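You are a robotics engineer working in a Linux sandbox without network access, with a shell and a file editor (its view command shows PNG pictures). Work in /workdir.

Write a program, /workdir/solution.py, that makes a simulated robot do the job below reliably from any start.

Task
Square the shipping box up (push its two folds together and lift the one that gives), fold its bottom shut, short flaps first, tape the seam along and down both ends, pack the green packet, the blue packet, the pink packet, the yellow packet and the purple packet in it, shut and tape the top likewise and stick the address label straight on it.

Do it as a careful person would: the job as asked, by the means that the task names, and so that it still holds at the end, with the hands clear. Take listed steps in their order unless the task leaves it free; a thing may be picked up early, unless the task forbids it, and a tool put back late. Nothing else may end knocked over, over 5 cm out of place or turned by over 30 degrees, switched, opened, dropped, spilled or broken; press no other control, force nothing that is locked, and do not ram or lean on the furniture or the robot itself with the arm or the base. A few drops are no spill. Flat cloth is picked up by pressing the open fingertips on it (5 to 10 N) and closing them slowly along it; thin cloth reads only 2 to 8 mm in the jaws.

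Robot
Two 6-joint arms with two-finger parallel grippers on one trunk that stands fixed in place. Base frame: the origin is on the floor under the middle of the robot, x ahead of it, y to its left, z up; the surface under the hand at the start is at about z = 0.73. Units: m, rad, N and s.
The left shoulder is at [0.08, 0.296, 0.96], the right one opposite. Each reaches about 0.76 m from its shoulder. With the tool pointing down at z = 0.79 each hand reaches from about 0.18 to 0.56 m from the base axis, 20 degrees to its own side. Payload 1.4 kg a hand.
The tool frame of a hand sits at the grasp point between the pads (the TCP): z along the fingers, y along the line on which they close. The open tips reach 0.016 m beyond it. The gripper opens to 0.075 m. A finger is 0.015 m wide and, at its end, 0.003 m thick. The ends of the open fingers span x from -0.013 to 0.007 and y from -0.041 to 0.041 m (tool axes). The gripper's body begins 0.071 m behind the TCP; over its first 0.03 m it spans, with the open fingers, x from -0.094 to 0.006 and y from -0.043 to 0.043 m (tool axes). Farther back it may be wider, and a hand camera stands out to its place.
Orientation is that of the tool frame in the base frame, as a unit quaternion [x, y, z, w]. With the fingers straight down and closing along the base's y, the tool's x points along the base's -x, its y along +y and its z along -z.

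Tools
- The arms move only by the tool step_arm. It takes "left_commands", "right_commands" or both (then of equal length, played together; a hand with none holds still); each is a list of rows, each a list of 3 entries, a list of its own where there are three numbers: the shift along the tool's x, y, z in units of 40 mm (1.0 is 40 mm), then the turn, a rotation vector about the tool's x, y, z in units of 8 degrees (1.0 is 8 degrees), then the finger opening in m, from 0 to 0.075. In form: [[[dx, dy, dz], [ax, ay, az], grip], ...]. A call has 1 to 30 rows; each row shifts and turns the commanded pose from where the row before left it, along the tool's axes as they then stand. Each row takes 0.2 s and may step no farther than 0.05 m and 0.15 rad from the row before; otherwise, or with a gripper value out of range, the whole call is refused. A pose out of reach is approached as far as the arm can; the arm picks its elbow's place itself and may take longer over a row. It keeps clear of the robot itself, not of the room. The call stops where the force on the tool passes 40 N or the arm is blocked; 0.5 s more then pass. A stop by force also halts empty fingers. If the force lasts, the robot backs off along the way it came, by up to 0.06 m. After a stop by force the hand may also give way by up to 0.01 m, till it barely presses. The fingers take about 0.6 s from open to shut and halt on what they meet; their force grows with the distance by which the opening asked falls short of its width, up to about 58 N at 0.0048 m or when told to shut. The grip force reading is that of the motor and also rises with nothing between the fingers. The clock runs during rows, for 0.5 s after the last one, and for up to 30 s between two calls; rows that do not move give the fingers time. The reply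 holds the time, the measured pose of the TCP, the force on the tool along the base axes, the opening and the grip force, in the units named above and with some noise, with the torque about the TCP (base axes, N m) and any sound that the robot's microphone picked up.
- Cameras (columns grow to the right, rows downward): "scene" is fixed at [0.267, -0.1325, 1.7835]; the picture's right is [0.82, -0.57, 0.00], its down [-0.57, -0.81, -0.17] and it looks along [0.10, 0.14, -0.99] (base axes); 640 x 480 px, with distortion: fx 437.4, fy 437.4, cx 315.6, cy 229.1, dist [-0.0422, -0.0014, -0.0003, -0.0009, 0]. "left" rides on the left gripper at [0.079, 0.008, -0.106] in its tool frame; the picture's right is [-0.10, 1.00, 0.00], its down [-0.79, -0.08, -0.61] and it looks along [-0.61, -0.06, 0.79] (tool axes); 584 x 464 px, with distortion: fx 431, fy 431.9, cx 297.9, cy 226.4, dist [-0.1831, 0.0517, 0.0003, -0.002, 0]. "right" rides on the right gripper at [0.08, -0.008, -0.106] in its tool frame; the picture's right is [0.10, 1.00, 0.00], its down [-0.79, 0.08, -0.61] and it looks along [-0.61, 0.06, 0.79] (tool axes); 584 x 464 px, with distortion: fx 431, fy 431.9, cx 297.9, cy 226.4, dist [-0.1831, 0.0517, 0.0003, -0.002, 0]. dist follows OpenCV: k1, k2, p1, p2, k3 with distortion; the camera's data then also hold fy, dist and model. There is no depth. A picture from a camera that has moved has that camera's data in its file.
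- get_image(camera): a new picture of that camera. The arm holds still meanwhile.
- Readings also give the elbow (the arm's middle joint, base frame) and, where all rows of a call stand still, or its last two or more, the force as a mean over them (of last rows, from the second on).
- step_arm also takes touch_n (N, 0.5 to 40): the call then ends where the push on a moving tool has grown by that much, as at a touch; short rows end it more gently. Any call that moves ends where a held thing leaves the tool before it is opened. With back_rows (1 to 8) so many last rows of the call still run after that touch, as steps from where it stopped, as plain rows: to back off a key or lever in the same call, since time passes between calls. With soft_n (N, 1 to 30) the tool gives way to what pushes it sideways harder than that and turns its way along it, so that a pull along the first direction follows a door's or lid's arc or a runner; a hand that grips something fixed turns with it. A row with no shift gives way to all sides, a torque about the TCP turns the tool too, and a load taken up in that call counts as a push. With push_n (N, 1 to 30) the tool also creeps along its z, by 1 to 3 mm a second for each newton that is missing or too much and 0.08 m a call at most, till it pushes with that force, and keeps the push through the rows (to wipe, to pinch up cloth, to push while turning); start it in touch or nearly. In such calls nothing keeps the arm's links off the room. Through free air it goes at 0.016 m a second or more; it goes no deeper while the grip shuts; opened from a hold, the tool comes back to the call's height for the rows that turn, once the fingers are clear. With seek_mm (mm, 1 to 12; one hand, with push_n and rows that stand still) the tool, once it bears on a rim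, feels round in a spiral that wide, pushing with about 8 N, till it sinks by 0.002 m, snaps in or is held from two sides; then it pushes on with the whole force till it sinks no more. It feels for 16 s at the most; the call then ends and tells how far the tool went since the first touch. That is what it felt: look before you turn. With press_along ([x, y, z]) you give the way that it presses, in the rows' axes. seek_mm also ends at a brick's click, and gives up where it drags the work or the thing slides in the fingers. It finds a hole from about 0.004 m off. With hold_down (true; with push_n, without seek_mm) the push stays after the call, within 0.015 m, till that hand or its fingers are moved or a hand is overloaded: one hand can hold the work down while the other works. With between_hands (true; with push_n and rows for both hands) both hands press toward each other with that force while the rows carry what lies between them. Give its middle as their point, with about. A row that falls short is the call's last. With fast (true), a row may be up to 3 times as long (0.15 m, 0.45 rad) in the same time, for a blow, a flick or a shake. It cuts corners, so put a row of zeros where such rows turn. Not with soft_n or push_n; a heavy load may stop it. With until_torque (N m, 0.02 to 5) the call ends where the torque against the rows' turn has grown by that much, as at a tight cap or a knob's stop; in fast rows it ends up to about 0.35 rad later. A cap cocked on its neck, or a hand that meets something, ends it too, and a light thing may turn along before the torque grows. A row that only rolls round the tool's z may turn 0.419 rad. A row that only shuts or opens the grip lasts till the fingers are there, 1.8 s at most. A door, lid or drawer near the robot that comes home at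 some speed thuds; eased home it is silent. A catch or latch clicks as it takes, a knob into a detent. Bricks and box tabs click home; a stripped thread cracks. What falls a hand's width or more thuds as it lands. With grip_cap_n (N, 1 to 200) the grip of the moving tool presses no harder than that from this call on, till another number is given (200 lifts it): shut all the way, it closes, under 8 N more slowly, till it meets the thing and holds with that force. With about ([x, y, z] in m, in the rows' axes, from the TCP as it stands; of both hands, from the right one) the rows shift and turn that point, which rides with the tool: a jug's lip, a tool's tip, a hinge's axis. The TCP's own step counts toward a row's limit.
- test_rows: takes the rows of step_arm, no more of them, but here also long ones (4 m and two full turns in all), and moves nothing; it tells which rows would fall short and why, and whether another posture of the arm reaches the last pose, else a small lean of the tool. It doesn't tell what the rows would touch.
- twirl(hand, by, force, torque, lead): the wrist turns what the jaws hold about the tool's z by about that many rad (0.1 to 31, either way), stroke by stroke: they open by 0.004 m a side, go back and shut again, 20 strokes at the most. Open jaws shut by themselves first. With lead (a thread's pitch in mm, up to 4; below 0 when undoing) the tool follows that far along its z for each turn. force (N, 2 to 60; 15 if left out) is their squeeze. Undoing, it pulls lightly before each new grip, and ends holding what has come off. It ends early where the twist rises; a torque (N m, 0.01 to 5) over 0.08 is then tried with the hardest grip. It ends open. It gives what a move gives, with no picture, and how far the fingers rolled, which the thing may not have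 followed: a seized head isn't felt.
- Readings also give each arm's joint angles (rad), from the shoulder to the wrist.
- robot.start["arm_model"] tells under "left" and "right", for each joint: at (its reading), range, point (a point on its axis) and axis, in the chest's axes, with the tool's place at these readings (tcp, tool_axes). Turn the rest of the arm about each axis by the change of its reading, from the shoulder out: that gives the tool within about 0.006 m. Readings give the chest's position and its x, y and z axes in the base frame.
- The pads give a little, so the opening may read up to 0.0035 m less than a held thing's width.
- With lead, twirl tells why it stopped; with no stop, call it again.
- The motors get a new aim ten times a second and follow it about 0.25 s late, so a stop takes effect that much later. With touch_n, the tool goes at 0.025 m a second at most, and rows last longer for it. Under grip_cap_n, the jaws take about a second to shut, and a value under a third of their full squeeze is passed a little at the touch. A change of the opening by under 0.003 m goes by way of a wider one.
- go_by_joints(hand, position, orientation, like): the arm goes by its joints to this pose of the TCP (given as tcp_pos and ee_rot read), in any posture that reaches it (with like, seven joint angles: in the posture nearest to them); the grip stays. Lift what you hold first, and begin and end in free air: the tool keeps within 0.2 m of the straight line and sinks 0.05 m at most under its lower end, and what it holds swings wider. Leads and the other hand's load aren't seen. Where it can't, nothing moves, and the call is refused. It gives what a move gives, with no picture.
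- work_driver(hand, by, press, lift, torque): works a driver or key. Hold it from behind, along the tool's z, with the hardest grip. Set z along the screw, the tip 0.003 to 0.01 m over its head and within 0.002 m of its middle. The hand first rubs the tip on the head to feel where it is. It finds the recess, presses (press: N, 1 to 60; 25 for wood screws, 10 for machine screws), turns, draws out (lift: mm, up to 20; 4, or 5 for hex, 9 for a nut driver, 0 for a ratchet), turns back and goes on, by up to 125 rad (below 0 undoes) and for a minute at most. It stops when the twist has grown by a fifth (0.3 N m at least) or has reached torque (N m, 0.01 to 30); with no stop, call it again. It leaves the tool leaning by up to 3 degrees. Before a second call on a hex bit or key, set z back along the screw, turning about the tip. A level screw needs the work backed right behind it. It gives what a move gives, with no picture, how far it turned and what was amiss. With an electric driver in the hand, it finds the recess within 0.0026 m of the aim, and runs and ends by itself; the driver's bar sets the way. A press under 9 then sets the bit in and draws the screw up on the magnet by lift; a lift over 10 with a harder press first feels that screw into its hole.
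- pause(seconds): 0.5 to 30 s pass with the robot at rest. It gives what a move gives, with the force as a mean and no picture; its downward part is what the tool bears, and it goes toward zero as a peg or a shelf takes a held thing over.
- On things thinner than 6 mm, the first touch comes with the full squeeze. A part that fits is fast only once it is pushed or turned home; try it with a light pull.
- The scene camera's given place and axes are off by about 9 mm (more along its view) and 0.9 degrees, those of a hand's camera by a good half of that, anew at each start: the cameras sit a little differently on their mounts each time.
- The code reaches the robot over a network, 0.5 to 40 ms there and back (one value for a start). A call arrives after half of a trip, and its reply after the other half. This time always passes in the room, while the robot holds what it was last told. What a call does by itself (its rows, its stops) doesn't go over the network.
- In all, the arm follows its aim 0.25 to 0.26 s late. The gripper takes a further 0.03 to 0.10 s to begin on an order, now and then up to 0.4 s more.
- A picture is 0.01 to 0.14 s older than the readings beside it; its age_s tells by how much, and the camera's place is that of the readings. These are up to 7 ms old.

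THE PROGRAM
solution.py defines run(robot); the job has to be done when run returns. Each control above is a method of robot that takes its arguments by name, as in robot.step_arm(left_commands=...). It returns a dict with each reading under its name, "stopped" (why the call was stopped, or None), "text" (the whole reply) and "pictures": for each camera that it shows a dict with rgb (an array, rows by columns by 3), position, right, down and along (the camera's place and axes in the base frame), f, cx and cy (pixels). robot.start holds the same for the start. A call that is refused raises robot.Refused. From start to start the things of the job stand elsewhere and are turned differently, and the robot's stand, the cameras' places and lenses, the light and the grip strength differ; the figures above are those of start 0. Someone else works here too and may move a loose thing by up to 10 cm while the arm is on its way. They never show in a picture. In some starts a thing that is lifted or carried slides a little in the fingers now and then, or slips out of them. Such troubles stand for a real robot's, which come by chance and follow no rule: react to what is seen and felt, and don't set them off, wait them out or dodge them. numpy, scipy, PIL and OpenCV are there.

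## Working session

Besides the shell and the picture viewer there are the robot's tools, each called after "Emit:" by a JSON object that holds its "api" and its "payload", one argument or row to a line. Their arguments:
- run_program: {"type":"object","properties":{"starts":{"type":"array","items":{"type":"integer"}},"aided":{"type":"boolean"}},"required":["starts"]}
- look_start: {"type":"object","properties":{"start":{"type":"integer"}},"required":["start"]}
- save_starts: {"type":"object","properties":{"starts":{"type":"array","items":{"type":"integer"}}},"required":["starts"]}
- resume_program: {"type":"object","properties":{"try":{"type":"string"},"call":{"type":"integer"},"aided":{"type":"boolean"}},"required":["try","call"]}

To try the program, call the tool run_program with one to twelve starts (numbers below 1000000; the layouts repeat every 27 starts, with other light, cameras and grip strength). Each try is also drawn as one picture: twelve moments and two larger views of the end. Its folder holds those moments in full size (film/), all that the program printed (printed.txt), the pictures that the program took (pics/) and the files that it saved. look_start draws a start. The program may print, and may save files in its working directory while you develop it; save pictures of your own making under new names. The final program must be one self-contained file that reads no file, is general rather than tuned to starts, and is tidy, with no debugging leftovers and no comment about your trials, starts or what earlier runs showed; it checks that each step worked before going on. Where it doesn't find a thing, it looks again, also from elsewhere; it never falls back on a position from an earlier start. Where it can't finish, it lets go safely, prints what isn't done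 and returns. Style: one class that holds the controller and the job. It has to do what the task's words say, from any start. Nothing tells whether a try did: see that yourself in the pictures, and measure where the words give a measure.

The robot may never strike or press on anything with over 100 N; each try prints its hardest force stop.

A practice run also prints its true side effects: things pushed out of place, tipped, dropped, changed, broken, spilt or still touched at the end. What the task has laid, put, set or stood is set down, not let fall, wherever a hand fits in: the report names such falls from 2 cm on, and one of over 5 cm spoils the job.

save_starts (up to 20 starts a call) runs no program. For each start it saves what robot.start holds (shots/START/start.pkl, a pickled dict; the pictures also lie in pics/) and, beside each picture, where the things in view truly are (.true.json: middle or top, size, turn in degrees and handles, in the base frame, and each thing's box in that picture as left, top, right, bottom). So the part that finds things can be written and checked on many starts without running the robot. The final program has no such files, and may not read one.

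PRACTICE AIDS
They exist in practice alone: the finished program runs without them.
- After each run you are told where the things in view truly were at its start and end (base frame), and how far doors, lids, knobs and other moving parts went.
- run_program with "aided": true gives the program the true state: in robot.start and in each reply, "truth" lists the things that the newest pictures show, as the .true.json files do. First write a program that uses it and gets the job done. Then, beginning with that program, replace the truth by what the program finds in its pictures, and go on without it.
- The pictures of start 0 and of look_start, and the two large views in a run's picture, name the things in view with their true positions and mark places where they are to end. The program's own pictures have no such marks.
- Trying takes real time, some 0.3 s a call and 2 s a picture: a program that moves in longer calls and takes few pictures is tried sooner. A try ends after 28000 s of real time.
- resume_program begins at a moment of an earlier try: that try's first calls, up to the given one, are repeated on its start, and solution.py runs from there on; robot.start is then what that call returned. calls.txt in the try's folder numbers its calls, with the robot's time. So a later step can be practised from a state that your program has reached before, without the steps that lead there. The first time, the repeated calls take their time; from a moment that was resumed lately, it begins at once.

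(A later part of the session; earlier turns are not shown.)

```bash
cd /workdir; cat src/25_room.py src/40_box.py
```

```text
    # ---------------------------------------------------------------- clearance

    @staticmethod
    @lru_cache(maxsize=None)
    def hand_shape(opening):
        """Balls on a gripper and its camera, in the tool frame: x, y, z, radius and the room that each wants at work."""
        points = []
        for z in (0.015, 0.005, -0.005, -0.02, -0.04, -0.055):
            back = np.interp(-z, [-0.015, 0, 0.02, 0.04, 0.055], [0.006, 0.019, 0.038, 0.06, 0.092])
            thick = np.interp(-z, [-0.015, 0, 0.02, 0.04, 0.055], [0.002, 0.005, 0.012, 0.022, 0.028])
            points += [(x, s * (opening / 2 + y), z) for x in np.linspace(0.005, -back, 2 + int(back / 0.025))
                       for s in (1, -1) for y in (0, thick)]
        wide = max(0.047, opening / 2 + 0.028)
        points += [(x, y, z) for x in np.linspace(0.006, -0.094, 5) for y in np.linspace(-wide, wide, 5) for z in (-0.064, -0.09)]
        points += [(x, y, z) for x in (0.06, 0.08, 0.1) for y in (-0.025, 0, 0.025) for z in (-0.1, -0.122, -0.145)]
        balls = [(*point, 0.0) for point in points] + [(x, 0, -0.125, 0.01) for x in (0.0, 0.02, 0.04)]
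        balls = np.array(balls + [(-0.045, 0, z, 0.032) for z in (-0.11, -0.13, -0.15, -0.17, -0.2)])
        return np.c_[balls, np.minimum(BERTH, 0.17 * (0.008 - balls[:, 2]))]

    def body(self, hand, q, opening=None, laden=True):
        """The balls of an arm, its gripper and its cargo in the base frame."""
        tcp, rot, points, spins = self.forward(hand, q + self.offset[hand])
        balls = np.vstack([self.hand_shape(round(self.grip[hand] if opening is None else opening, 3))] + [self.cargo[hand]] * laden)
        balls[:, :3] = tcp + balls[:, :3] @ rot.T
        shares, fore = np.linspace(0, 1, 7)[:, None], points[3] - points[2]
        knee = points[2] + 0.057 * fore - 0.231 * cross(spins[2], fore)
        links = np.vstack([points[1] + (points[2] - points[1]) * shares[3:], knee + (points[3] - knee) * shares, points[4],
                           (points[2] + knee) / 2 + spins[2] * [[0.025], [-0.025]]])
        motor = points[[4, 4, 3]] + SIDE[hand] * spins[4] * [[0.035], [0.07], [0.045]]
        return np.vstack([balls, np.c_[links, np.full((len(links), 2), [0.04, BERTH])], np.c_[motor, np.full((3, 2), [0.033, BERTH])]])

    def as_aimed(self, hand, way, opening):
        """The balls of an arm at a waypoint as the robot reckons them: by the aims of its motors."""
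        q = self.inverse(hand, *way[:2])
        jac, load = self.wrench_map(hand, q)
        return self.body(hand, q + jac @ (way.push + load) / STIFFNESS - self.offset[hand], opening, False)

    def solids(self, box=None, but=()):
        """Everything solid; the box may be given in another state."""
        box, but = box or self.box, [*but, *self.holding.values()]
        found = self.fixed + [block for name, pose in self.things.items() if name not in but for block in placed(SOLIDS[name], *pose)]
        if "box" not in but and box:
            found += self.panels(box) + [block for name, (centre, rot) in self.packed.items() if name not in but
                                         for block in placed(SOLIDS[name], box.centre + box.rot @ centre, box.rot @ rot)]
        return found

    def blocks(self, box=None, but=()):
        return stack(self.solids(box, but))

    @staticmethod
    def gaps(points, blocks):
        """Signed distance of each point from the nearest block."""
        centres, rots, halves = blocks
        normals = rots.transpose(2, 0, 1)
        beyond = np.abs(normals @ points.T - (normals * centres).sum(2, keepdims=True)) - halves.T[..., None]
        return (np.sqrt((np.maximum(beyond, 0) ** 2).sum(0)) + np.minimum(beyond.max(0), 0)).min(0)

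    def room(self, balls, blocks, other=None, at_work=True):
        """The least share of its wanted room that any ball has from blocks, and from the other arm's balls."""
        want = balls[:, 4] if at_work else np.full(len(balls), BERTH)
        share = ((self.gaps(balls[:, :3], blocks) - balls[:, 3])[want > 0] / want[want > 0]).min()
        apart = np.inf if other is None else ((cdist(balls[:, :3], other[:, :3]) - other[:, 3]).min(1) - balls[:, 3]).min()
        return np.array([share, apart / (2 * BERTH)])

    def rate(self, hand, route, scenes, others=None, floor=-np.inf):
        """How much room a route leaves, to things and to the joints' ends; the route and its joint readings."""
        path = self.inverse(hand, np.array([way.place for way in route]), np.array([way.rot for way in route]))
        score = min(1.5, self.slack(path) / 0.12)
        for k in np.argsort(self.roominess[:len(route)]):
            if score <= floor:
                break
            self.roominess[k] = self.room(self.body(hand, path[k], route[k].opening), scenes[k], others and others[k]).min()
            score = min(score, self.roominess[k])
        return score, route, path

    def clearance(self, blocks, but):
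        """The share of their wanted room that blocks on the table have from the things around them."""
        return self.gaps(self.edge_points(blocks, 0.025)[0], stack(self.solids(but=but)[1:])).min() / BERTH

    def box_room(self, states, but=()):
        """The share of its wanted room that the box has in the last of some states; on the way it may keep the room it has."""
        shares = [min(self.clearance(self.panels(box), ["box", *but]), (box.centre[0] - self.edge - 0.05) / BERTH) for box in states]
        return min(shares[-1], min(shares) + max(0.5, 1.1 - shares[0]))

    def best_of(self, judge, low, high, first=None, tries=300, enough=1.0, cost=0.0):
        """Search between low and high for the values that a judge rates highest. It may give up on values below a floor.

        Each value may have a cost per unit by which it differs from the first guess.
        """
        low, high = np.array(low, float), np.array(high, float)
        first = (low + high) / 2 if first is None else np.clip(first, low, high)
        best = []
        for i in range(tries):
            if i == 0:
                guess = first
            elif i < tries / 4:
                guess = self.random.uniform(low, high)
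            else:
                parent = best[self.random.integers(len(best) if i < 0.75 * tries else 1)].values
                guess = np.clip(parent + (high - low) * self.random.normal(0, 0.15 - 0.13 * i / tries, len(low)), low, high)
            price = np.sum(cost * np.abs(guess - first))
            floor = best[4].score + price if i > 4 else -np.inf
            if floor < enough:
                score, route, path = judge(floor, *guess)
                best = sorted(best + [Choice(min(score, enough) - price, route, path, guess)], key=lambda choice: -choice.score)[:5]
            if best[0].score >= enough:
                break
        return best[0]

    def choose(self, hand, make, low, high, scenes=None, others=None, **search):
        """The roomiest route that make() builds from values between low and high."""
        scenes = scenes or [self.blocks()] * 20
        return self.best_of(lambda floor, *values: self.rate(hand, make(*values), scenes, others, floor), low, high, **search)

    def find_spot(self, room, plan, low, high, first):
        """Values for a place of the box that has room and suits the arms: the score, the values and the routes that plan() finds."""
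        best, cost = (-np.inf, None, None), 0.5 / np.subtract(high, low)
        for count in range(10):
            wish = first + (self.random.uniform(low, high) - first) * min(1.0, count / 4)
            values = self.best_of(lambda floor, *values: (room(*values), None, None), low, high, wish, 80, cost=cost).values
            if room(*values) > best[0]:
                choices = plan(*values)
                score = min(room(*values), *(choice.score for choice in choices.values()))
                best = max(best, (score, values, choices), key=lambda found: found[0])
            if best[0] > 0.85 - 0.03 * count:
                break
        return best

    @contextmanager
    def supposing(self, box, with_gun=False):
        """For planning: take the box to be in some state, and the gun to be in the left hand."""
        kept = self.box, self.gun_hold, dict(self.holding), dict(self.load), dict(self.cargo)
        self.box = box
        if with_gun and not self.holding["left"]:
            self.hold_gun(*self.gun_grasp(BACKWARD_LEAN, True))
        try:
            yield
        finally:
            self.box, self.gun_hold, self.holding, self.load, self.cargo = kept

    def find_way(self, hand, goal, openings, apart):
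        """Joint readings that lead to a goal round whatever is in the way, keeping so much room from the other arm."""
        scene, other = self.blocks(), self.body(OTHER[hand], self.goal[OTHER[hand]])
        reach = np.array([1.0, 1.0, 0.9, 0.6, 0.5, 0.3])

        def room(q):
            return np.min([self.room(self.body(hand, q, gap), scene, other, False) for gap in openings], 0) / [1.5, apart]

        def nearby(q, spread):
            return np.clip(q + self.random.normal(0, spread, 6) / reach, self.low + 0.1, self.high - 0.1)

        def back_out(q):
            branch = [q]
            while room(branch[-1]).min() < 1 and len(branch) < 12:
                branch.append(max([branch[-1]] + [nearby(branch[-1], 0.012) for _ in range(25)], key=lambda q: np.minimum(room(q), 1.1).sum()))
            return branch

        trees = [[back_out(q)] for q in (self.goal[hand], goal)]
        marks = np.array(trees[0][0] + trees[1][0])
        tight = np.array([room(q) for q in marks]) - 0.1

        def free(a, b):
            count = int(np.linalg.norm((b - a) * reach) / 0.03) + 1
            for share in self.random.permutation(count) + 1:
                q = a + (b - a) * share / count
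                if (room(q) < np.minimum(1, (tight + 3.3 * np.linalg.norm((marks - q) * reach, axis=1)[:, None]).min(0))).any():
                    return False
            return True

        def length(path):
            return np.linalg.norm(np.diff(path, axis=0) * reach, axis=1).sum()

        path = trees[0][0] + trees[1][0][::-1] if free(trees[0][0][-1], trees[1][0][-1]) else None
        for i in range(3000):
            if path:
                break
            grown, far = trees[i % 2], trees[1 - i % 2]
            centre = grown[self.random.integers(len(grown))][-1] if i % 3 else (grown[0][-1] + far[0][-1]) / 2
            q = nearby(centre, self.random.uniform(0.03, 0.4))
            branch = min(grown, key=lambda branch: length([branch[-1], q]))
            if free(branch[-1], q):
                grown.append(branch + [q])
                meet = min(far, key=lambda branch: length([branch[-1], q]))
                if free(q, meet[-1]):
                    path = (grown[-1] + meet[::-1])[::1 if i % 2 == 0 else -1]
        if not path:
            raise Setback("no free way for the %s arm" % hand)
        for i in range(30 + 5 * len(path)):
            if len(path) == 2:
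                break
            k = self.random.integers(1, len(path) - 1)
            between = path[k - 1] + (path[k + 1] - path[k - 1]) * self.random.uniform()
            moved = path[k] + (between - path[k]) * self.random.uniform(0.1, 0.7) * (self.random.uniform(size=6) < 0.6)
            if free(path[k - 1], path[k + 1]):
                del path[k]
            elif length([path[k - 1], moved, path[k + 1]]) < length(path[k - 1:k + 2]) and free(path[k - 1], moved) \
                    and free(moved, path[k + 1]):
                path[k] = moved
        return path[1:]

    def travel(self, hand, goal, opening=None, speed=0.2):
        """Go to joint readings through free air. If the robot finds the way too near its other arm, take a wider one."""
        opening = self.grip[hand] if opening is None else opening
        if np.abs(goal - self.goal[hand]).max() < 1e-3 and opening == self.grip[hand]:
            return
        for apart in (1.8, 2.2, 2.8, 3.4):
            self.resync()
            path = self.find_way(hand, goal, {self.grip[hand], opening}, apart)
            self.grip[hand] = opening
            with suppress(Halted):
                return self.swing(speed, **{hand: path})
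        raise Setback("the %s arm can't get there" % hand)

    def approach(self, name, **choices):
        """Bring one hand or both to the starts of their routes, see that the thing they go for is still there, and aim anew."""
        self.check(min(choice.score for choice in choices.values()) > 0, "there is no room to get at the " + NAMES[name])
        hand, choice = next(iter(choices.items()))
        other, path = self.body(OTHER[hand], self.goal[OTHER[hand]]), choice.path[:1 if len(choices) > 1 else None]
        if min(self.room(self.body(hand, q), stack(FIXED), other)[1] for q in path) < 2.5:
            self.park(OTHER[hand])
        for hand, choice in choices.items():
            self.travel(hand, choice.path[0], choice.route[0].opening)
        before = self.pose_of(name)
        self.confirm(name, hand)
        centre, change = self.pose_of(name)[0], self.pose_of(name)[1] @ before[1].T
        for choice in choices.values():
            choice.route[:] = [way._replace(place=centre + change @ (way.place - before[0]), rot=change @ way.rot) for way in choice.route]

    @staticmethod
    def check(condition, trouble):
        if not condition:
            raise Setback(trouble)


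    # ---------------------------------------------------------------- the box's shape

    @staticmethod
    def panels(box):
        """Blocks of the four walls, the bottom's flaps and the top's. Axes: along the crease, away from it, outward."""
        lean = np.array([-np.cos(np.radians(box.skew)), np.sin(np.radians(box.skew)), 0])
        side = np.array([lean[1], -lean[0], 0])
        along, outward = np.array([lean, -lean, X, -X]), np.array([side, -side, -Y, Y])
        middle = np.array([X * LENGTH, -X * LENGTH, -lean * WIDTH, lean * WIDTH]) / 2 + outward * CARD / 2
        span = np.array([WIDTH, WIDTH, LENGTH, LENGTH]) / 2
        blocks = [(middle[i], np.column_stack([along[i], Z, outward[i]]), (span[i], HALF_HEIGHT[i], CARD / 2)) for i in range(4)]
        for end, up in enumerate((-Z, Z)):
            for i, angle in enumerate(np.radians(box.flaps[end])):
                away, face = up * np.cos(angle) - outward[i] * np.sin(angle), outward[i] * np.cos(angle) + up * np.sin(angle)
                blocks.append((middle[i] + up * HALF_HEIGHT[i] + away * FLAP / 2, np.column_stack([along[i], away, face]),
                               (span[i] - 0.003, FLAP / 2, CARD / 2)))
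        return [(box.centre + box.rot @ centre, box.rot @ rot, np.array(half)) for centre, rot, half in blocks]

    def set_on_table(self, box, lift=0.0):
        """The same box with its lowest corner on the table, or so far above it."""
        lowest = min(centre[2] - np.abs(rot[2]) @ half for centre, rot, half in self.panels(box))
        return box._replace(centre=box.centre + Z * (TABLE + lift - lowest))

    def lying_box(self, x, y, yaw, skew=2):
        """The open box on its front wall, with its bottom toward the robot."""
        return self.set_on_table(Box(np.array([x, y, 0.0]), about(Z, yaw) @ np.column_stack([Y, Z, X]), skew, np.zeros((2, 4))))

    def slid(self, x, y, swing, shares=(0, 0.25, 0.5, 0.75, 1)):
        """States of the box as it slides to a place, swinging round."""
        box = self.box
        return [box._replace(centre=box.centre + ([x, y, box.centre[2]] - box.centre) * share, rot=about(Z, swing * share) @ box.rot)
                for share in shares]

    def side_for(self, hand, pair):
        """Of two facing walls or flaps, the one on that hand's side."""
        return max(pair, key=lambda index: SIDE[hand] * self.panels(self.box)[index][0][1])

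    def upper_end(self):
        return int(self.box.rot[2, 2] > 0)

    def upper_flap(self, box, index):
        return self.panels(box)[4 + 4 * self.upper_end() + index]

    def flap_angle(self, pair):
        return self.box.flaps[self.upper_end(), pair[0]]

    def with_flaps(self, pair, angle):
        """The box with a pair of its upper flaps at an angle."""
        flaps = self.box.flaps.copy()
        flaps[self.upper_end(), pair] = angle
        return self.box._replace(flaps=flaps)

    def seam(self):
        """The middle of the box's upper face, and axes along the seam (away and to the left), across it and up."""
        along = self.box.rot[:, 0] * np.sign(self.box.rot[:, 0] @ [1, 1, 0])
        return self.box.centre + Z * (HALF_HEIGHT[2] + CARD / 2), about(Z, heading(along))

    def inside(self, along, across, height):
        middle, frame = self.seam()
        return np.r_[middle[:2], FLOOR] + frame @ [along, across, height]
```

```bash
cd /workdir; cat src/55_flaps.py src/60_gun.py
```

```text
    # ---------------------------------------------------------------- flaps

    def fold_tracks(self, pair, onward):
        """States of the box as two facing flaps fold together, and for each hand the point of its flap and the push on it.

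        The pushes cancel. They trail the flaps' turn, so that the flap that stands more upright bears the greater moment.
        """
        angles = np.maximum((0, 0, 14, 30, 48, *onward), self.flap_angle(pair))
        states, reach = [self.with_flaps(pair, angle) for angle in angles], REACH[pair[0]]
        tracks = {hand: [] for hand in HANDS}
        for k, (state, angle) in enumerate(zip(states, angles)):
            for hand in HANDS:
                centre, rot, half = self.upper_flap(state, self.side_for(hand, pair))
                push = rot @ [0, np.interp(angle, [0, 30, 60, 100], [0.1, 0.5, 0.5, 0.0]), -1] * np.interp(angle, *CREASE) * (k > 1)
                tracks[hand].append((centre + rot @ [0, reach - FLAP / 2, 0.003 if k else 0.025], push * 2 * half[0] / reach))
        return states, tracks

    def bend(self, hand, pair):
        """How far a flap is folded, by the place of the fingertips on it."""
        centre, rot, _ = self.upper_flap(self.with_flaps(pair, 0), self.side_for(hand, pair))
        _, up, outward = (self.tips(hand) - centre) @ rot + Y * FLAP / 2
        return np.degrees(np.arctan2(-outward, up))

    def plan_fold(self, hand, pair, states, track, others):
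        """A route on which the shut fingertips follow a track on their flap."""
        outward = self.panels(self.box)[self.side_for(hand, pair)][1][:, 2]
        along = cross(Z, outward)
        angles = np.array([state.flaps[self.upper_end(), pair[0]] for state in states])

        def route(spin, twist, *leans):
            inward, sideways = np.interp(angles, [0, 92, 145], leans[:3]), np.interp(angles, [0, 92, 145], leans[3:])
            return [touch(point, about(outward, sideways[k]) @ about(along, inward[k]) @ axes(-Z, along)
                          @ about(Z, spin + twist * angles[k] / angles[-1]), 0.0, push) for k, (point, push) in enumerate(track)]

        scenes, plans = [self.blocks(state) for state in states], []
        for spin in (165, 90, 150, 0, -90):
            plans.append(self.choose(hand, route, [spin - 45, -40, 40, 10, -15, -45, -45, -30], [spin + 45, 40, 70, 60, 40, 45, 45, 30],
                                     scenes, others, first=[spin, 0, 52, 40, 18, 0, 0, 0], tries=250))
            if plans[-1].score > 0.85:
                break
        return max(plans, key=lambda plan: plan.score)

    def plan_short(self):
        """Routes for both hands; the first keeps to its own side of the box."""
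        states, tracks = self.fold_tracks(SHORT, (72, 92, (92 + OVERFOLD) / 2, OVERFOLD))
        middle, frame = self.seam()
        fence = np.array([(*middle + frame @ [0.016, b, h], 0, 0) for b in np.arange(-0.08, 0.09, 0.02) for h in np.arange(0, 0.2, 0.02)])
        right = self.plan_fold("right", SHORT, states, tracks["right"], [fence] * len(states))
        return dict(right=right, left=self.plan_fold("left", SHORT, states, tracks["left"], [self.body("right", q, 0.0) for q in right.path]))

    def fold_short(self):
        """Fold both short flaps and hold them far down inside till they stay."""
        self.take_stock()
        if self.flap_angle(SHORT) >= 90 or self.flap_angle(LONG) > 25:
            return
        choices = self.bring_box([0.32, 0.04, 68], [0.41, 0.22, 100], (0.36, 0.11, 82), lambda: 1.0, self.plan_short)
        self.approach("box", **choices)
        routes, hold = {hand: choice.route for hand, choice in choices.items()}, 15 if self.flap_angle(SHORT) else 10
        self.move(0.07, **{hand: route[1:] for hand, route in routes.items()})
        bends = [self.bend(hand, SHORT) for hand in HANDS]
        bent = min(bends) > OVERFOLD - 14
        if bent:
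            self.state = self.robot.pause(seconds=hold)
        self.box = self.with_flaps(SHORT, 90)._replace(skew=90) if bent else self.with_flaps(SHORT, 0.5 * min(bends))
        self.move(0.1, **{hand: [way._replace(push=np.zeros(3)) for way in route[-2:3:-1] + route[:1] * (hold > 10)]
                          for hand, route in routes.items()})
        self.check(bent, "the short flaps don't go down")
        self.take_stock()

    def astride(self, point, slant, pitch, push=np.zeros(3), opening=0.0, tilt=0.0):
        """The right hand with its right fingertip on a point and the other, raised by a tilt, toward the far side of the seam."""
        tool = self.seam()[1] @ about(Z, slant) @ about(X, tilt) @ about(Y, 90 + pitch)
        return touch(point + tool[:, 1] * opening / 2, tool, opening, np.r_[push, cross(tool @ [0, -opening / 2, 0.015], push)])

    def plan_long(self):
        """Routes for both hands; the right one ends with its fingers spread on both flaps, clear of the tape's start.

        Fingertips stick on card, so the hand tilts to lift the one that travels as the fingers spread.
        """
        states, tracks = self.fold_tracks(LONG, (68, 90, 90, 90, 90))
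        along = self.seam()[1][:, 0]
        shares = [state.flaps[self.upper_end(), LONG[0]] / 90 for state in states]
        openings, tilts = [0.0] * (len(states) - 2) + [SPREAD] * 2, [0] * (len(states) - 3) + [10, 10, 0]

        def route(shift, slant, pitch, first_slant, first_pitch):
            return [self.astride(point + along * shift, np.interp(share, [0, 1], [first_slant, slant]),
                                 np.interp(share, [0, 1], [first_pitch, pitch]), push * (1 + 0.015 * tilt), opening, tilt)
                    for (point, push), share, opening, tilt in zip(tracks["right"], shares, openings, tilts)]

        right = self.plan_beside(slice(6), route, [0.0, 42, 42, 55, 10], [0.08, 54, 75, 90, 25], [self.blocks(state) for state in states],
                                 first=[0.05, 50, 62, 65, 18], tries=400, cost=np.array([1, 0.003, 0.008, 0, 0]))
        left = self.plan_fold("left", LONG, states, [(point + along * right.values[0], push) for point, push in tracks["left"]],
                              [self.body("right", q, opening) for q, opening in zip(right.path, openings)])
        return dict(right=right, left=left)

    def fold_long(self, choices):
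        """Fold both long flaps and leave the right hand holding them. They catch on short flaps that have sprung back."""
        self.approach("box", **choices)
        left, right = choices["left"].route, choices["right"].route
        self.move(0.06, left=left[1:5], right=right[1:5])
        caught = min(self.bend(hand, LONG) for hand in HANDS) < 25
        if caught or min(np.linalg.norm(self.effort(hand)) for hand in HANDS) < 3:
            self.box = self.with_flaps(SHORT, 65)
            self.maybe = [self.with_flaps(LONG, angle) for angle in (16, 33, SPRUNG)]
            self.move(0.08, **{hand: choice.route[1::-1] if caught else Way(self.pose(hand)[0] + Z * 0.06, self.pose(hand)[1])
                               for hand, choice in choices.items()})
            raise Setback("the long flaps catch on the short ones")
        self.box, self.springy = self.with_flaps([*SHORT, *LONG], 90), self.flap_angle(LONG) < 90
        self.move(0.06, left=left[5:7], right=right[5:7])
        self.check(min(self.bend(hand, LONG) for hand in HANDS) > 75, "the long flaps don't shut")
        hold = self.bear_down("right", right[-1], HOLD_PRESS)
        self.move(0.06, right=[Way(*(a + (b - a) * share for a, b in zip(*right[7:9]))) for share in np.minimum(np.arange(8) / 5, 1)] + [hold])
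        self.hold_down = hold
        self.back_off("left")

    # ---------------------------------------------------------------- the tape gun

    @staticmethod
    def gun_grasp(lean, backward):
        """The TCP and the tool's axes in the gun's frame."""
        return touch(HANDLE, leaning(lean, 0, 180 * backward))[:2]

    def hold_gun(self, place, tool):
        """Note that the left hand holds the gun, with its TCP and its axes so in the gun's frame."""
        ring = np.array([(np.cos(a), np.sin(a), 0) for a in np.arange(0, 6.28, 0.524)])
        outline = np.vstack([ROLL + ring * ROLL_RADIUS, [(0.1, -0.05, 0), (0.127, -0.026, 0), (-0.02, -0.035, 0)]])
        points = np.vstack([outline + Z * GUN_HEIGHT, outline - Z * GUN_HEIGHT])
        want = np.minimum(BERTH, 0.06 * np.linalg.norm((points - ROLLER)[:, :2], axis=1))
        balls = np.vstack([np.c_[points, 0 * want, want], [(*ROLLER + Z * z, ROLLER_RADIUS, 0) for z in (-0.018, 0.018)],
                           [(u, -0.0175, 0, 0.016, 0.01) for u in (-0.14, -0.11, -0.08)]])
        balls[:, :3] = (balls[:, :3] - place) @ tool
        self.gun_hold, self.holding["left"], self.cargo["left"] = (place, tool), "gun", balls
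        self.load["left"] = (GUN_MASS, (GUN_BALANCE - place) @ tool)

    def gun_way(self, place, rot, point=np.zeros(3), push=np.zeros(3)):
        """The waypoint that brings a point of the held gun to a place, pushing there."""
        arm = rot @ (point - self.gun_hold[0])
        return Way(place - arm, rot @ self.gun_hold[1], 0.0, np.r_[push, cross(arm, push)])

    def gun_pose(self):
        place, tool = self.pose("left")
        rot = tool @ self.gun_hold[1].T
        return place - rot @ self.gun_hold[0], rot

    def sight_gun(self, tolerance):
        """See from the rim of its roll and the foot of its handle how the gun has slid in the jaws.

        Returns how far that has shifted the roller, and notes it if it is more than a tolerance.
        """
        view, (centre, rot), (place, tool) = self.look("left"), self.gun_pose(), self.gun_hold
        red, blue, _ = np.moveaxis(self.colours(view) - self.grey["left"], -1, 0) / 0.6
        outward = spun(2, np.radians(np.linspace(160, 235, 16)))[:, :, 0]
        edges = (np.clip(-blue, 0, 1), RIM + outward * RIM_RADIUS, outward), (np.clip(red + blue, 0, 1), FOOT, X)
        slip, spread = np.zeros(4), np.array([0.1, 0.006, 0.0007, 0.003])
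        for share in (1, 0.4, 0.15, 0.05):
            slips = slip + self.random.normal(0, share, (4000, 4)) * spread

            def seen(image, points):
                slid = place + slips[:, None, 1:] + (points - place) @ spun(1, -slips[:, 0])
                return self.sample(image, self.project(view, centre + slid @ rot.T)).mean(1)

            contrast = np.mean([[seen(image, points - out * step) - seen(image, points + out * step) for image, points, out in edges]
                                for step in (0.0003, 0.0008, 0.0016)], 0)
            best = np.argmax(contrast.sum(0) - 0.02 * ((slips / spread) ** 2).sum(1))
            slip = slips[best]
        pivot = spun(1, slip[0])
        shift = np.linalg.norm((pivot - UPRIGHT) @ (ROLLER - place) + slip[1:]) * (contrast[0, best] > 0.3)
        if shift > tolerance:
            self.hold_gun(place - slip[1:] @ pivot, pivot.T @ tool)
        return shift

    def plan_grasps(self, *grasps, floor=-np.inf):
        """The route through grasps of the gun, each from above; they are given as its pose, a lean and whether it is backward."""
        route = [Way(centre + rot @ place + Z * height, rot @ tool, 0.05)
                 for (centre, rot), *grasp in grasps for place, tool in [self.gun_grasp(*grasp)] for height in (0.07, 0.0)]
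        return self.rate("left", route, [self.blocks(but=["gun"])] * len(route), None, floor)

    def take_gun(self, choice):
        """Grasp the gun by its handle and lift it."""
        self.approach("gun", left=choice)
        centre, rot = self.things["gun"]
        self.move(0.08, left=choice.route[1])
        self.fingers(5, left=0.0)
        self.check(0.015 < self.state["left_finger_gap"] < 0.028, "the fingers have missed the gun's handle")
        place, tool = self.pose("left")
        place, tool = rot.T @ (place - centre), rot.T @ tool
        self.hold_gun(np.array([place[0], HANDLE[1], place[2]]), axes(tool[:, 2] * [1, 0, 1], Y * tool[1, 1]))
        self.move(0.05, left=self.gun_way(centre + Z * 0.06, rot))

    def lay_gun(self, centre, rot):
        self.travel("left", self.posture("left", *self.gun_way(centre + Z * 0.07, rot)[:2]), speed=0.15)
        self.move(0.06, left=self.gun_way(centre + Z * 0.016, rot))
        self.move(0.02, left=self.gun_way(centre - Z * 0.002, rot))
        centre, rot = self.gun_pose()
        self.things["gun"] = np.r_[centre[:2], HEIGHTS["gun"]], about(Z, heading(rot[:, 0]))
        self.let_go("left")
        self.fingers(2, left=0.0)
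        self.fingers(4, left=0.05)
        place, tool = self.target("left")
        self.move(0.08, left=Way(place + Z * 0.07, tool))

    def gun_reach(self, pose):
        """How well the hand can grasp the gun if it lies so."""
        return max(self.plan_grasps((pose, lean, backward))[0] for backward, leans in LEANS.items() for lean in np.linspace(*leans, 4))

    def ready_grasp(self):
        return Choice(*self.plan_grasps((self.things["gun"], BACKWARD_LEAN, True)), None)

    def stow_gun(self, left_of):
        """See that the gun lies to the left of a line and, if that can be, so that the hand can take it backward for taping."""
        def outline(pose):
            return self.edge_points(placed(SOLIDS["gun"], *pose), 0.025)[0]

        def pose(x, y, yaw):
            centre, rot = np.array([x, 0.0, HEIGHTS["gun"]]), about(Z, yaw)
            return centre + Y * (left_of + y - outline((centre, rot))[:, 1].min()), rot

        def judge(ready, backward, floor, lean, *values):
            there = pose(*values)
            room = min(self.clearance(placed(SOLIDS["gun"], *there), ["gun"]), (outline(there)[:, 0].min() - self.edge) / BERTH)
            score, route, path = self.plan_grasps((self.things["gun"], lean, backward), (there, lean, backward),
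                                                  *[(there, BACKWARD_LEAN, True)] * ready, floor=np.inf if room < floor else floor)
            return min(score, room), route, path

        if "gun" in self.lost:
            self.take_stock("gun")
        if self.gun_reach(self.things["gun"]) < 0.4:
            self.drag("gun", self.gun_reach)
        clear = outline(self.things["gun"])[:, 1].min() > left_of - 0.025
        if clear and self.ready_grasp().score > 0.5:
            return
        for ready, backward in ((True, False), (True, True), (False, False), (False, True))[:2 if clear else 4]:
            least, most = LEANS[backward]
            choice = self.best_of(partial(judge, ready, backward), [least, 0.33, 0, -100], [most, 0.58, 0.08, 30], [20, 0.48, 0, -30], 400)
            if choice.score > 0.35:
                self.take_gun(choice)
                self.lay_gun(*pose(*choice.values[1:]))
                return
        self.check(clear, "there is no place for the gun")

    def return_gun(self):
        """Put the gun back where it lay."""
        def judge(backward, floor, lean):
            return self.plan_grasps((self.things["gun"], lean, backward), (self.gun_home, lean, backward), floor=floor)

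        for _ in range(4):
            self.take_stock("gun")
            (centre, rot), (home, home_rot) = self.things["gun"], self.gun_home
            if np.linalg.norm(centre - home) < 0.02 and np.linalg.norm(turn_of(rot @ home_rot.T)) < 0.2:
                return
            choice = max((self.best_of(partial(judge, backward), [least], [most], [20], 30) for backward, (least, most) in LEANS.items()),
                         key=lambda choice: choice.score)
            if choice.score > 0.2:
                self.take_gun(choice)
                self.lay_gun(*self.gun_home)
            else:
                self.stow_gun(self.box.centre[1] + 0.25)
        raise Setback("the gun doesn't get back to its place")
```

```bash
cd /workdir; cat src/65_tape.py src/75_label.py; tail -30 /tmp/dry/log13.txt | cut -c1-220
```

```text
    # ---------------------------------------------------------------- taping

    def roller_way(self, along, height, tilt, normal=0.0, force=0.0):
        """The gun, nose down and tilted, with its roller on a point of the box; the surface's normal is turned from upright."""
        middle, frame = self.seam()
        outward = frame @ about(Y, normal) @ Z
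        rot = frame @ about(Z, self.veer * np.clip(along / END, 0, 1)) @ about(Y, -tilt) @ np.column_stack([-Z, -X, Y])
        return self.gun_way(middle + frame @ [along, 0, height] + outward * ROLLER_RADIUS, rot, ROLLER, -outward * force)

    def tape_route(self):
        """The gun's poses from the near wall over the top to the far wall, the cut and the way back."""
        tail = TAILS[self.upper_end()]
        return [self.roller_way(*place) for place in (
            (-END - 0.014, 0.05, 0, -90), (-END - 0.014, -tail, 0, -90), (-END, -tail, 0, -90, WALL_PRESS), (-END, 0.014, 0, -90),
            *((along, 0, tilt, 0, TOP_PRESS) for along, tilt in ((0.03 - END, 0), (-0.06, 0), (0, -10), (0.06, -25), (0.085, LAST_TILT))),
            (END + 0.018, 0.01, LAST_TILT), (END, -tail, LAST_TILT, 90, WALL_PRESS),
            (END + 0.02, -tail, CUT_TILT, 90), (END + 0.02, 0.015, CUT_TILT, 90))]

    def tape_room(self):
        """How much room the gun and its arm would have to tape the box where it stands."""
        with self.supposing(self.with_flaps([*SHORT, *LONG], 90), True):
            route = self.tape_route()
            return self.rate("left", route, [self.blocks()] * len(route))[0]

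    def plan_beside(self, part, make, low, high, scenes, **search):
        """The right hand's best route to a hold beside a part of the gun's track; it has to seem free to the robot as well."""
        with self.supposing(self.box, True):
            track = self.tape_route()[part]
            sweep = np.vstack([self.body("left", self.inverse("left", *way[:2]), 0.022) for way in track])
            aimed = np.vstack([self.as_aimed("left", way, 0.022) for way in track])

        def judge(floor, *values):
            score, route, path = self.rate("right", make(*values), scenes, [None] * (len(scenes) - 1) + [sweep], floor)
            if score > floor:
                holding = self.as_aimed("right", self.bear_down("right", route[-1], HOLD_PRESS), route[-1].opening)
                score = min(score, 1.3 * self.room(holding, scenes[-1], aimed)[1])
            return score, route, path

        return self.best_of(judge, low, high, **search)

    def plan_hold(self):
        """A way for the right hand to hold the box down while the gun passes."""
        middle, frame = self.seam()

        def route(along, *angles):
            return [self.astride(middle + frame @ [along, -0.062, height], *angles) for height in (0.025, 0.002)]

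        return self.plan_beside(slice(5, None), route, [-0.04, 40, 30], [0.03, 110, 70],
                                [self.blocks(self.with_flaps([*SHORT, *LONG], 90))] * 2, first=[-0.03, 85, 35])

    def roller(self):
        """Where the roller's axle is, along the seam, across it and above it."""
        (middle, frame), (centre, rot) = self.seam(), self.gun_pose()
        return (centre + rot @ ROLLER - middle) @ frame

    def roll_tape(self, speed, *places):
        """Roll through places on the box. Returns what was heard: tape rips off the roll, and a strip ends with a snap."""
        self.sounds = []
        self.move(speed, left=[self.roller_way(*place) for place in places])
        return self.sounds

    def tape_seam(self):
        """Roll the tape up the near wall, along the seam and down the far wall, and cut it. The right hand holds the box.

        Under pressure the roller would jump at the box's edges and leave gaps, so it is lifted round them.
        """
        self.travel("left", self.posture("left", *self.tape_route()[0][:2]), speed=0.15)
        self.sight_gun(0.0)
        self.check(self.find_veer() > 0.15, "the gun has slid in the jaws")
        tail, hold = TAILS[self.upper_end()], self.plan_hold()
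        self.move(0.08, left=self.tape_route()[:2])
        near = self.roll_tape(0.03, (-END, -tail, 0, -90), (-END, -tail, 0, -90, WALL_PRESS))
        near += self.roll_tape(0.03, (-END, -0.017, 0, -90, WALL_PRESS))
        wall = self.roller()[0] + ROLLER_RADIUS
        top = self.roll_tape(0.05, (wall, -0.017, 0, -90), (wall - 0.002, 0.014, 0, -90), (wall + 0.014, 0.002, 0))
        top += self.roll_tape(0.04, (wall + 0.014, 0, 0), (wall + 0.014, 0, 0, 0, TOP_PRESS))
        self.check(self.roller()[2] > -0.005, "the roller didn't get onto the box")
        with suppress(Halted):  # the robot may stop the gun short of its other arm
            self.roll_tape(0.05, (-0.06, 0, 0, 0, TOP_PRESS))
        top += self.sounds
        self.check("rip" in top, "the tape doesn't take")
        self.springy, self.hold_down = False, None
        self.resync()
        self.sight_gun(0.007)
        top += self.roll_tape(0.05, (max(self.roller()[0], -0.06) if self.push["left"].any() else self.roller()[0], 0, 0, 0, TOP_PRESS))
        level = self.roller()[2] - ROLLER_RADIUS
        place, tool = self.target("right")
        self.move(0.12, right=[Way(place, tool), Way(place + Z * 0.02, tool), hold.route[0], self.bear_down("right", hold.route[1], HOLD_PRESS)])
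        top += self.roll_tape(0.05, (0, 0, -10, 0, TOP_PRESS), (0.06, 0, -25, 0, TOP_PRESS), (0.085, 0, LAST_TILT, 0, TOP_PRESS))
        last = END - 0.012 - (self.roller()[0] - 0.085)
        top += self.roll_tape(0.03, (last, 0, LAST_TILT, 0, TOP_PRESS))
        far = self.roll_tape(0.05, (last, level, LAST_TILT), (END + 0.018, level, LAST_TILT), (END + 0.004, level - 0.014, LAST_TILT, 90))
        far += self.roll_tape(0.04, (END, level - 0.014, LAST_TILT, 90), (END, level - 0.014, LAST_TILT, 90, WALL_PRESS))
        self.check(self.roller()[2] < level + 0.005, "the roller didn't get over the far edge")
        far += self.roll_tape(0.03, (END, -tail, LAST_TILT, 90, WALL_PRESS))
        cut = self.roll_tape(0.04, (END, -tail, CUT_TILT, 90, 2.0))
        self.move(0.08, left=self.tape_route()[-2:])
        self.move(0.12, right=hold.route[::-1])
        self.check("rip" in near and "rip" in far + cut and top.count("rip") >= 6 and "snap" not in top + far, "the tape has a gap")
        self.check(self.sight_gun(0.007) < 0.02, "the tape has run off the seam")

    def ready_gun(self):
        self.stow_gun(self.box.centre[1] + 0.32)
        self.check(self.ready_grasp().score > 0.2, "the gun doesn't lie ready")

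    def find_veer(self):
        """Let the gun veer as far as its reach needs. Returns the room that it then has."""
        rooms = {}
        for self.veer in (0, 3, 6, 9):
            rooms[self.veer] = min(self.tape_room(), 0.8)
        self.veer = max(rooms, key=rooms.get)
        return rooms[self.veer]

    def aim_tape(self):
        """See where the box has got to under the hand that holds it, and that the gun can follow its seam."""
        views = self.peek("left", self.seam()[0] + Z * 0.005, 0.3)
        self.check(self.follow("box", views + [self.look("scene")], 0.0)[0] > 0.25, "the box isn't in sight")
        if self.find_veer() < 0.3:
            self.hold_down = None
            raise Setback("the seam is out of the gun's reach")

    def seal(self):
        """Shut the long flaps of the upper end over the short ones and tape them."""
        if not self.hold_down:
            self.veer = 0
            self.fold_short()
            choices = self.bring_box([0.3, 0.03, 15], [0.47, 0.22, 50], ((0.37, 0.06, 29), (0.425, 0.08, 32))[self.upper_end()],
                                     lambda: min(self.tape_room(), self.label_room() if self.upper_end() else np.inf),
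                                     lambda: dict(self.plan_long(), hold=self.plan_hold()))
            self.ready_gun()
            self.fold_long({hand: choices[hand] for hand in ("right", "left")})
        self.aim_tape()
        self.ready_gun()
        self.take_gun(self.ready_grasp())
        self.tape_seam()

    # ---------------------------------------------------------------- the label

    @staticmethod
    def nip(point, frame, pitch, opening):
        """The jaws one above the other, pitched down along the frame's x, with the lower fingertip on a point."""
        tool = frame @ about(Y, 90 + pitch) @ about(Z, -90)
        return touch(point + tool[:, 1] * np.sign(tool[2, 1]) * opening / 2, tool, opening)

    def peeling(self, pitch):
        """The route on which the right hand pinches the end that overhangs the feeder and peels the label off."""
        centre, rot = self.things["label"]
        return [self.nip(centre + rot @ [along - LABEL[0] / 2, 0, height], rot, pitch, opening) for along, height, opening in (
            (-0.025, -0.018, 0.045), (PINCH - 0.002, -0.02, 0.045), (PINCH - 0.001, -0.004, 0.02), (PINCH - 0.001, -0.002, 0.0),
            (PINCH + 0.02, 0.07, 0.0), (PINCH + 0.02, 0.13, 0.0))]

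    def label_room(self):
        """How much room the box, once it is shut, leaves the hand that takes the label."""
        shut = stack(self.panels(self.with_flaps([*SHORT, *LONG], 90)))
        return max(self.room(self.body("right", self.inverse("right", *way[:2]), way.opening), shut)[0]
                   for way in (self.peeling(45)[1], self.peeling(62)[1]))

    def plan_peel(self):
        return self.choose("right", self.peeling, [38], [72], [self.blocks(but=["label"])] * 6, first=[40], tries=40, cost=0.01)

    def take_label(self):
        """Take the label off its feeder, with the box out of the way."""
        if self.plan_peel().score < 0.15 and self.label_room() < 0.6:
            self.steer(self.box.centre[0], self.box.centre[1] + 0.05, 0)
        choice = self.plan_peel()
        self.approach("label", right=choice)
        self.move(0.035, 3, right=choice.route[1:4])
        self.move(0.05, right=choice.route[4:])
        self.travel("right", PARK, speed=0.15)
        self.check(not self.locate("label", [self.look("scene")], self.things["label"], 0.01).sure, "the label is still on its feeder")
        self.fixed += placed(SOLIDS["label"][:1], *self.things.pop("label"))
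        self.holding["right"] = "label"

    def stick_label(self):
        """Lay the label on a long flap, free end first, press it down, let go and pat it all over."""
        (middle, frame), free = self.seam(), LABEL[0] - PINCH

        def laying(spot, pitch):
            return [self.nip(spot + frame @ (X * (LABEL[0] / 2 - back) - about(Y, angle) @ X * free + Z * up), frame, pitch, opening)
                    for angle, back, up, opening in ((55, 0, 0.04, 0), (55, 0, 0, 0), (40, 0, 0, 0), (25, 0, 0, 0), (8, 0, 0, 0),
                                                     (8, 0, 0, 0.016), (8, 0.035, 0, 0.016), (8, 0.05, 0.05, 0.016))]

        def patting(spot, *angles):
            return [touch(spot + frame @ [along, 0, up], frame @ leaning(*angles), 0.04)
                    for along in (0.03, 0.0, -0.025, -0.045, 0.045) for up in (0.025, 0.001)]

        plans = []
        for side in (1, -1):
            spot = middle + frame @ Y * side * 0.041
            lay = self.choose("right", partial(laying, spot), [36], [52], first=[40], tries=12, cost=0.02)
            pat = self.choose("left", partial(patting, spot), [-30, -45, -15], [30, 10, 15], first=[-10, -10, 0], cost=0.003,
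                              others=[self.body("right", lay.path[5], 0.016)] * 2 + [None] * 8, tries=100)
            plans.append((min(lay.score, pat.score, 0.7) + 0.05 * side, spot, lay, pat))
        _, spot, lay, pat = max(plans, key=lambda plan: plan[0])
        self.approach("box", right=lay)
        self.move(0.04, right=lay.route[1:5])
        self.travel("left", pat.path[0], 0.04)
        for k, (over, on) in enumerate(zip(pat.route[::2], pat.route[1::2])):
            self.move(0.1, left=over)
            self.move(0.04, 1, left=[on, self.bear_down("left", on, 6)])
            if k == 0:
                self.let_go("right")
                self.things["label"] = spot, frame
                self.move(0.05, 3, right=lay.route[5])
                self.move(0.05, right=lay.route[6:])
                self.park("right")
            self.move(0.06, left=[on, over])

    def label_box(self):
        """Stick the label on the box's top, and see that it lies there straight."""
        self.take_stock()
        if "label" in self.things and not self.in_box("label"):
            self.take_label()
        if self.holding["right"]:
            self.stick_label()
        self.take_stock("label")
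        self.check(self.in_box("label") and abs(self.things["label"][1][:, 0] @ self.box.rot[:, 1]) < 0.15, "the label isn't straight on the box")
        del self.things["label"]
#121 APPROACH grasp blue left 0.92 [-1.87  1.65 -6.19]
#133 STEP 7 packing the pink packet t=351 cpu=53
#133 PLACE pink left held 0 0.90 [ -0.937  -6.444  -0.29   -0.001   0.008 -12.979  -5.765   0.869  -0.021  -0.018]
#133 PLACE pink right held 0 0.49 [  3.811  -6.538  -0.338  -0.002   0.002  25.546 -26.225  10.475  -0.009   0.005]
#133 PLACE pink left held 28 0.86 [ 4.389  1.744 -0.565 -0.     0.003 19.139  4.07  -0.194 -0.018 -0.007]
#133 APPROACH grasp pink left 0.90 [27.8  -2.24  0.12]
#143 STEP 8 packing the yellow packet t=373 cpu=57
#143 PLACE yellow left held 0 0.62 [  6.672   7.964   0.589   0.002   0.012  12.071 -13.516  -0.267   0.011  -0.022]
#143 PLACE yellow right held 0 0.75 [ 7.15   8.814 -1.227  0.001  0.012 21.889 34.606 -1.111  0.047 -0.004]
#143 PLACE yellow left held 36 0.61 [ 9.751 13.249 -4.5   -0.001  0.012 48.    30.03  -1.698 -0.037 -0.039]
#143 APPROACH grasp yellow left 0.82 [35.98 -0.11  6.68]
#153 STEP 9 packing the purple packet t=394 cpu=62
#153 PLACE purple left held 0 0.03 [18.444 -2.994  0.517  0.     0.009 10.165 -3.205 -9.272 -0.02  -0.038]
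#153 PLACE purple right held 0 0.44 [  7.343   2.519  -5.562   0.002   0.012 -18.473 -10.367   1.259  -0.038  -0.03 ]
#153 PLACE purple right held 13 0.66 [  1.946   4.374  -4.986  -0.003   0.012 -33.281 -36.494  -1.105  -0.036   0.018]
#153 APPROACH grasp purple right 0.95 [13.42 -0.55  0.3 ]
#163 STEP 10 sealing the top t=417 cpu=66
#163 APPROACH fold_short box right 1.00 [210.   -37.92  49.    50.23  24.06  42.1   12.42   0.42] left 1.00 [163.09  10.85  55.13  42.86  23.54  -5.7    5.99  -0.21]
#166     bend left 141
#166     bend right 141
#170 SPOT bring_box 0.61 [ 0.408  0.143 35.28 ] room 0.99 {'right': 0.61, 'left': 0.8, 'hold': 1.0} 56.0s
#170 APPROACH steer box left 1.00 [ 0.01 10.17]
#177 APPROACH fold_long box right 0.61 [ 0.07 49.18 42.   57.65 16.3 ] left 0.80 [124.6  -35.46  65.78  60.    40.    -0.3   10.64 -30.  ]
#180     bend left 46
#180     bend right 46
#181     bend left 88
#181     bend right 88
#184 VEER 0 room 1.01
#184 APPROACH take_gun gun left 1.50 
#188 SETBACK no free way for the left arm find_way < travel < tape_seam < seal
```

```bash
cd /workdir; cat dev/dry.py dev/dl.py; ls /tmp/dry /tmp/dry/* | head -40
```

```text
#!/usr/bin/env python3
"""dry.py [-v] layouts... : the whole job with an ideal fake robot and no perception; worlds from dev/worlds/N.pkl"""
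import sys,os,pickle,glob,time
os.environ['OMP_NUM_THREADS']=os.environ['OPENBLAS_NUM_THREADS']='1'
import numpy as np
exec(compile(''.join(open(f).read() for f in sorted(glob.glob('/workdir/src/*.py')))+open('/workdir/dev/harness.py').read(),'sol','exec'))
DRY=True; SEE='see=1' in sys.argv
class Fake:
    class Refused(Exception): pass
    def __init__(s,start): s.start=start; s.t=0
    def reply(s):
        d=DEV[0]; r=dict(s.start,text='',stopped=None,clock=s.t,heard='rip, rip, rip')
        for h in HANDS: r[h+'_joint angles']=list(np.insert(d.goal[h],2,0)); r[h+'_finger_gap']=max(d.grip[h],0.02*(d.holding[h] not in(None,'label')))
        return r
    def step_arm(s,**k):
        s.t+=0.5+0.2*max(len(k.get(h+'_commands',[])) for h in HANDS); return s.reply()
    def pause(s,seconds): s.t+=seconds; return s.reply()
    def get_image(s,camera):
        d=DEV[0]; v=dict(zip(('place','rot'),d.camera_pose(camera)),name=camera); img=np.full((480,640,3) if camera=='scene' else (464,584,3),150,np.uint8)
        items=[('box',b) for b in d.panels(d.box)]+[(n,b) for n,(c,R) in d.packed.items() for b in placed(SOLIDS[n],d.box.centre+d.box.rot@c,d.box.rot@R)]
        items+=[(n,b) for n,p in d.things.items() if n not in d.holding.values() and n not in GONE for b in placed(OUTLINES[n],*(MOVED.get(n) or p))]
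        faces=[]
        for n,(c,R,h) in items:
            col=np.array([240,240,240.]) if n=='label' else 130*np.exp(1.5*np.array([HUES[n][0],0,HUES[n][1]]))
            for ax in range(3):
                for sg in(1,-1):
                    P=c+(CORNERS[CORNERS[:,ax]==sg]*h)@R.T
                    if sg*R[:,ax]@(v['place']-P[0])>0: faces.append((P[:,2].max()+(n=='label')*0.002,P,col*(0.8+0.2*abs(R[2,ax]))))
        for _,P,col in sorted(faces,key=lambda f:f[0]):
            px=d.project(v,P)
            if (px!=-99).all(): cv2.fillConvexPoly(img,cv2.convexHull((px*8).astype(np.int32)),np.clip(col,0,255).tolist(),cv2.LINE_AA,3)
        return dict(pictures={camera:dict(rgb=img)},text='')
MOVED={}; GONE=set()
class Seeing(Dev):
    def mark(s,n): Dev.mark(s,'%d_%s'%(s.layout,n))
    def check(s,c,t):
        if not c and not any(w in t for w in('missed','roller','feeder')): raise Setback(t)
    def effort(s,*a): return 7*Z
class Dry(Dev):
    def effort(s,*a): return 7*Z
    def take_stock(s,name='box'): s.maybe=[]; s.park()
    def confirm(s,*a): pass
    def look(s,*a): pass
    def sight_gun(s,t): return 0
    def follow(s,*a): return 1,False
    def locate(s,*a): return Sighting(False,0,1,None)
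    def mark(s,n): Dev.mark(s,'%d_%s'%(s.layout,n))
    def check(s,c,t):
        if not c and not any(w in t for w in('missed','roller')): raise Setback(t)
def dry(i,first=1,seed=0):
    os.makedirs('/tmp/dry',exist_ok=True); os.chdir('/tmp/dry')
    start=pickle.load(open('/workdir/shots/0/start.pkl','rb')); f=Fake(start); d=(Seeing if SEE else Dry)(f); d.out=open('log%d.txt'%i,'w')
    W=pickle.load(open(f'/workdir/dev/worlds/{i}.pkl' if first==1 else f'ck_{i}_{first:02d}.pkl','rb'))
    d.__dict__.update({k:unplain(v) for k,v in W.items() if k in d.__dict__ and k not in d.SKIP}); d.fixed=list(FIXED)+d.fixed[2:] if first==1 else d.fixed; d.layout=i; d.resumed=first; d.done=0; d.K=None; d.summary=[]; d.random=np.random.default_rng(seed)
    d.grey={n:np.float32([0,0,np.log(155)]) for n in d.lens}
    d.state=f.reply(); t=time.process_time()
    try: d.work()
    except KeyboardInterrupt: pass
    except Exception: print(traceback.format_exc())
    d.mark('end')
    bad=[l.strip() for l in open('log%d.txt'%i) if 'SETBACK' in l]
    print('%2d'%i,'step',d.done,'%.0fs cpu %.0f'%(f.t,time.process_time()-t),'low:',' '.join('%s=%.2f'%x for x in d.summary if x[1]<0.6),*bad,flush=True)
if __name__=='__main__':
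    A=[a for a in sys.argv[1:] if '=' not in a]; O=dict(a.split('=') for a in sys.argv[1:] if '=' in a)
    STOP=int(O.get('stop',99)); TRIES=1
    import builtins; _p=builtins.print
    def print(*a,**k):
        if not(a and isinstance(a[0],str) and a[0].startswith('The box is')): _p(*a,**k)
    for i in (map(int,A) if A else range(int(O.get('half',0)),27,2 if 'half' in O else 1)): dry(i,int(O.get('first',1)),int(O.get('seed',0)))
# exec me: d=load(layout, step) gives a dry Dev at a checkpoint
import sys; _a=sys.argv; sys.argv=['x']; __name__='dl'
exec(open('/workdir/dev/dry.py').read()); sys.argv=_a
def load(path,seed=0,cls=None):
    os.makedirs('/tmp/dl',exist_ok=True); W=pickle.load(open(path,'rb')); os.chdir('/tmp/dl')
    start=pickle.load(open('/workdir/shots/0/start.pkl','rb')); f=Fake(start); d=(cls or Dry)(f); d.out=sys.stdout
    d.__dict__.update({k:unplain(v) for k,v in W.items() if k in d.__dict__ and k not in d.SKIP}); d.layout=99; d.K=None; d.summary=[]; d.random=np.random.default_rng(seed)
    d.state=f.reply(); return d
/tmp/dry/ck_0_01.pkl
/tmp/dry/ck_0_02.pkl
/tmp/dry/ck_0_03.pkl
/tmp/dry/ck_0_04.pkl
/tmp/dry/ck_0_05.pkl
/tmp/dry/ck_0_06.pkl
/tmp/dry/ck_0_07.pkl
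/tmp/dry/ck_0_08.pkl
/tmp/dry/ck_0_09.pkl
/tmp/dry/ck_0_10.pkl
/tmp/dry/ck_0_11.pkl
/tmp/dry/ck_0_12.pkl
/tmp/dry/ck_0_13.pkl
/tmp/dry/ck_0_14.pkl
/tmp/dry/ck_0_end.pkl
/tmp/dry/ck_10_01.pkl
/tmp/dry/ck_10_02.pkl
/tmp/dry/ck_10_03.pkl
/tmp/dry/ck_10_04.pkl
/tmp/dry/ck_10_05.pkl
/tmp/dry/ck_10_06.pkl
/tmp/dry/ck_10_07.pkl
/tmp/dry/ck_10_08.pkl
/tmp/dry/ck_10_09.pkl
/tmp/dry/ck_10_10.pkl
/tmp/dry/ck_10_11.pkl
/tmp/dry/ck_10_12.pkl
/tmp/dry/ck_10_13.pkl
/tmp/dry/ck_10_14.pkl
/tmp/dry/ck_10_end.pkl
/tmp/dry/ck_11_01.pkl
/tmp/dry/ck_11_02.pkl
/tmp/dry/ck_11_03.pkl
/tmp/dry/ck_11_04.pkl
/tmp/dry/ck_11_05.pkl
/tmp/dry/ck_11_06.pkl
/tmp/dry/ck_11_07.pkl
/tmp/dry/ck_11_08.pkl
/tmp/dry/ck_11_09.pkl
/tmp/dry/ck_11_10.pkl
```

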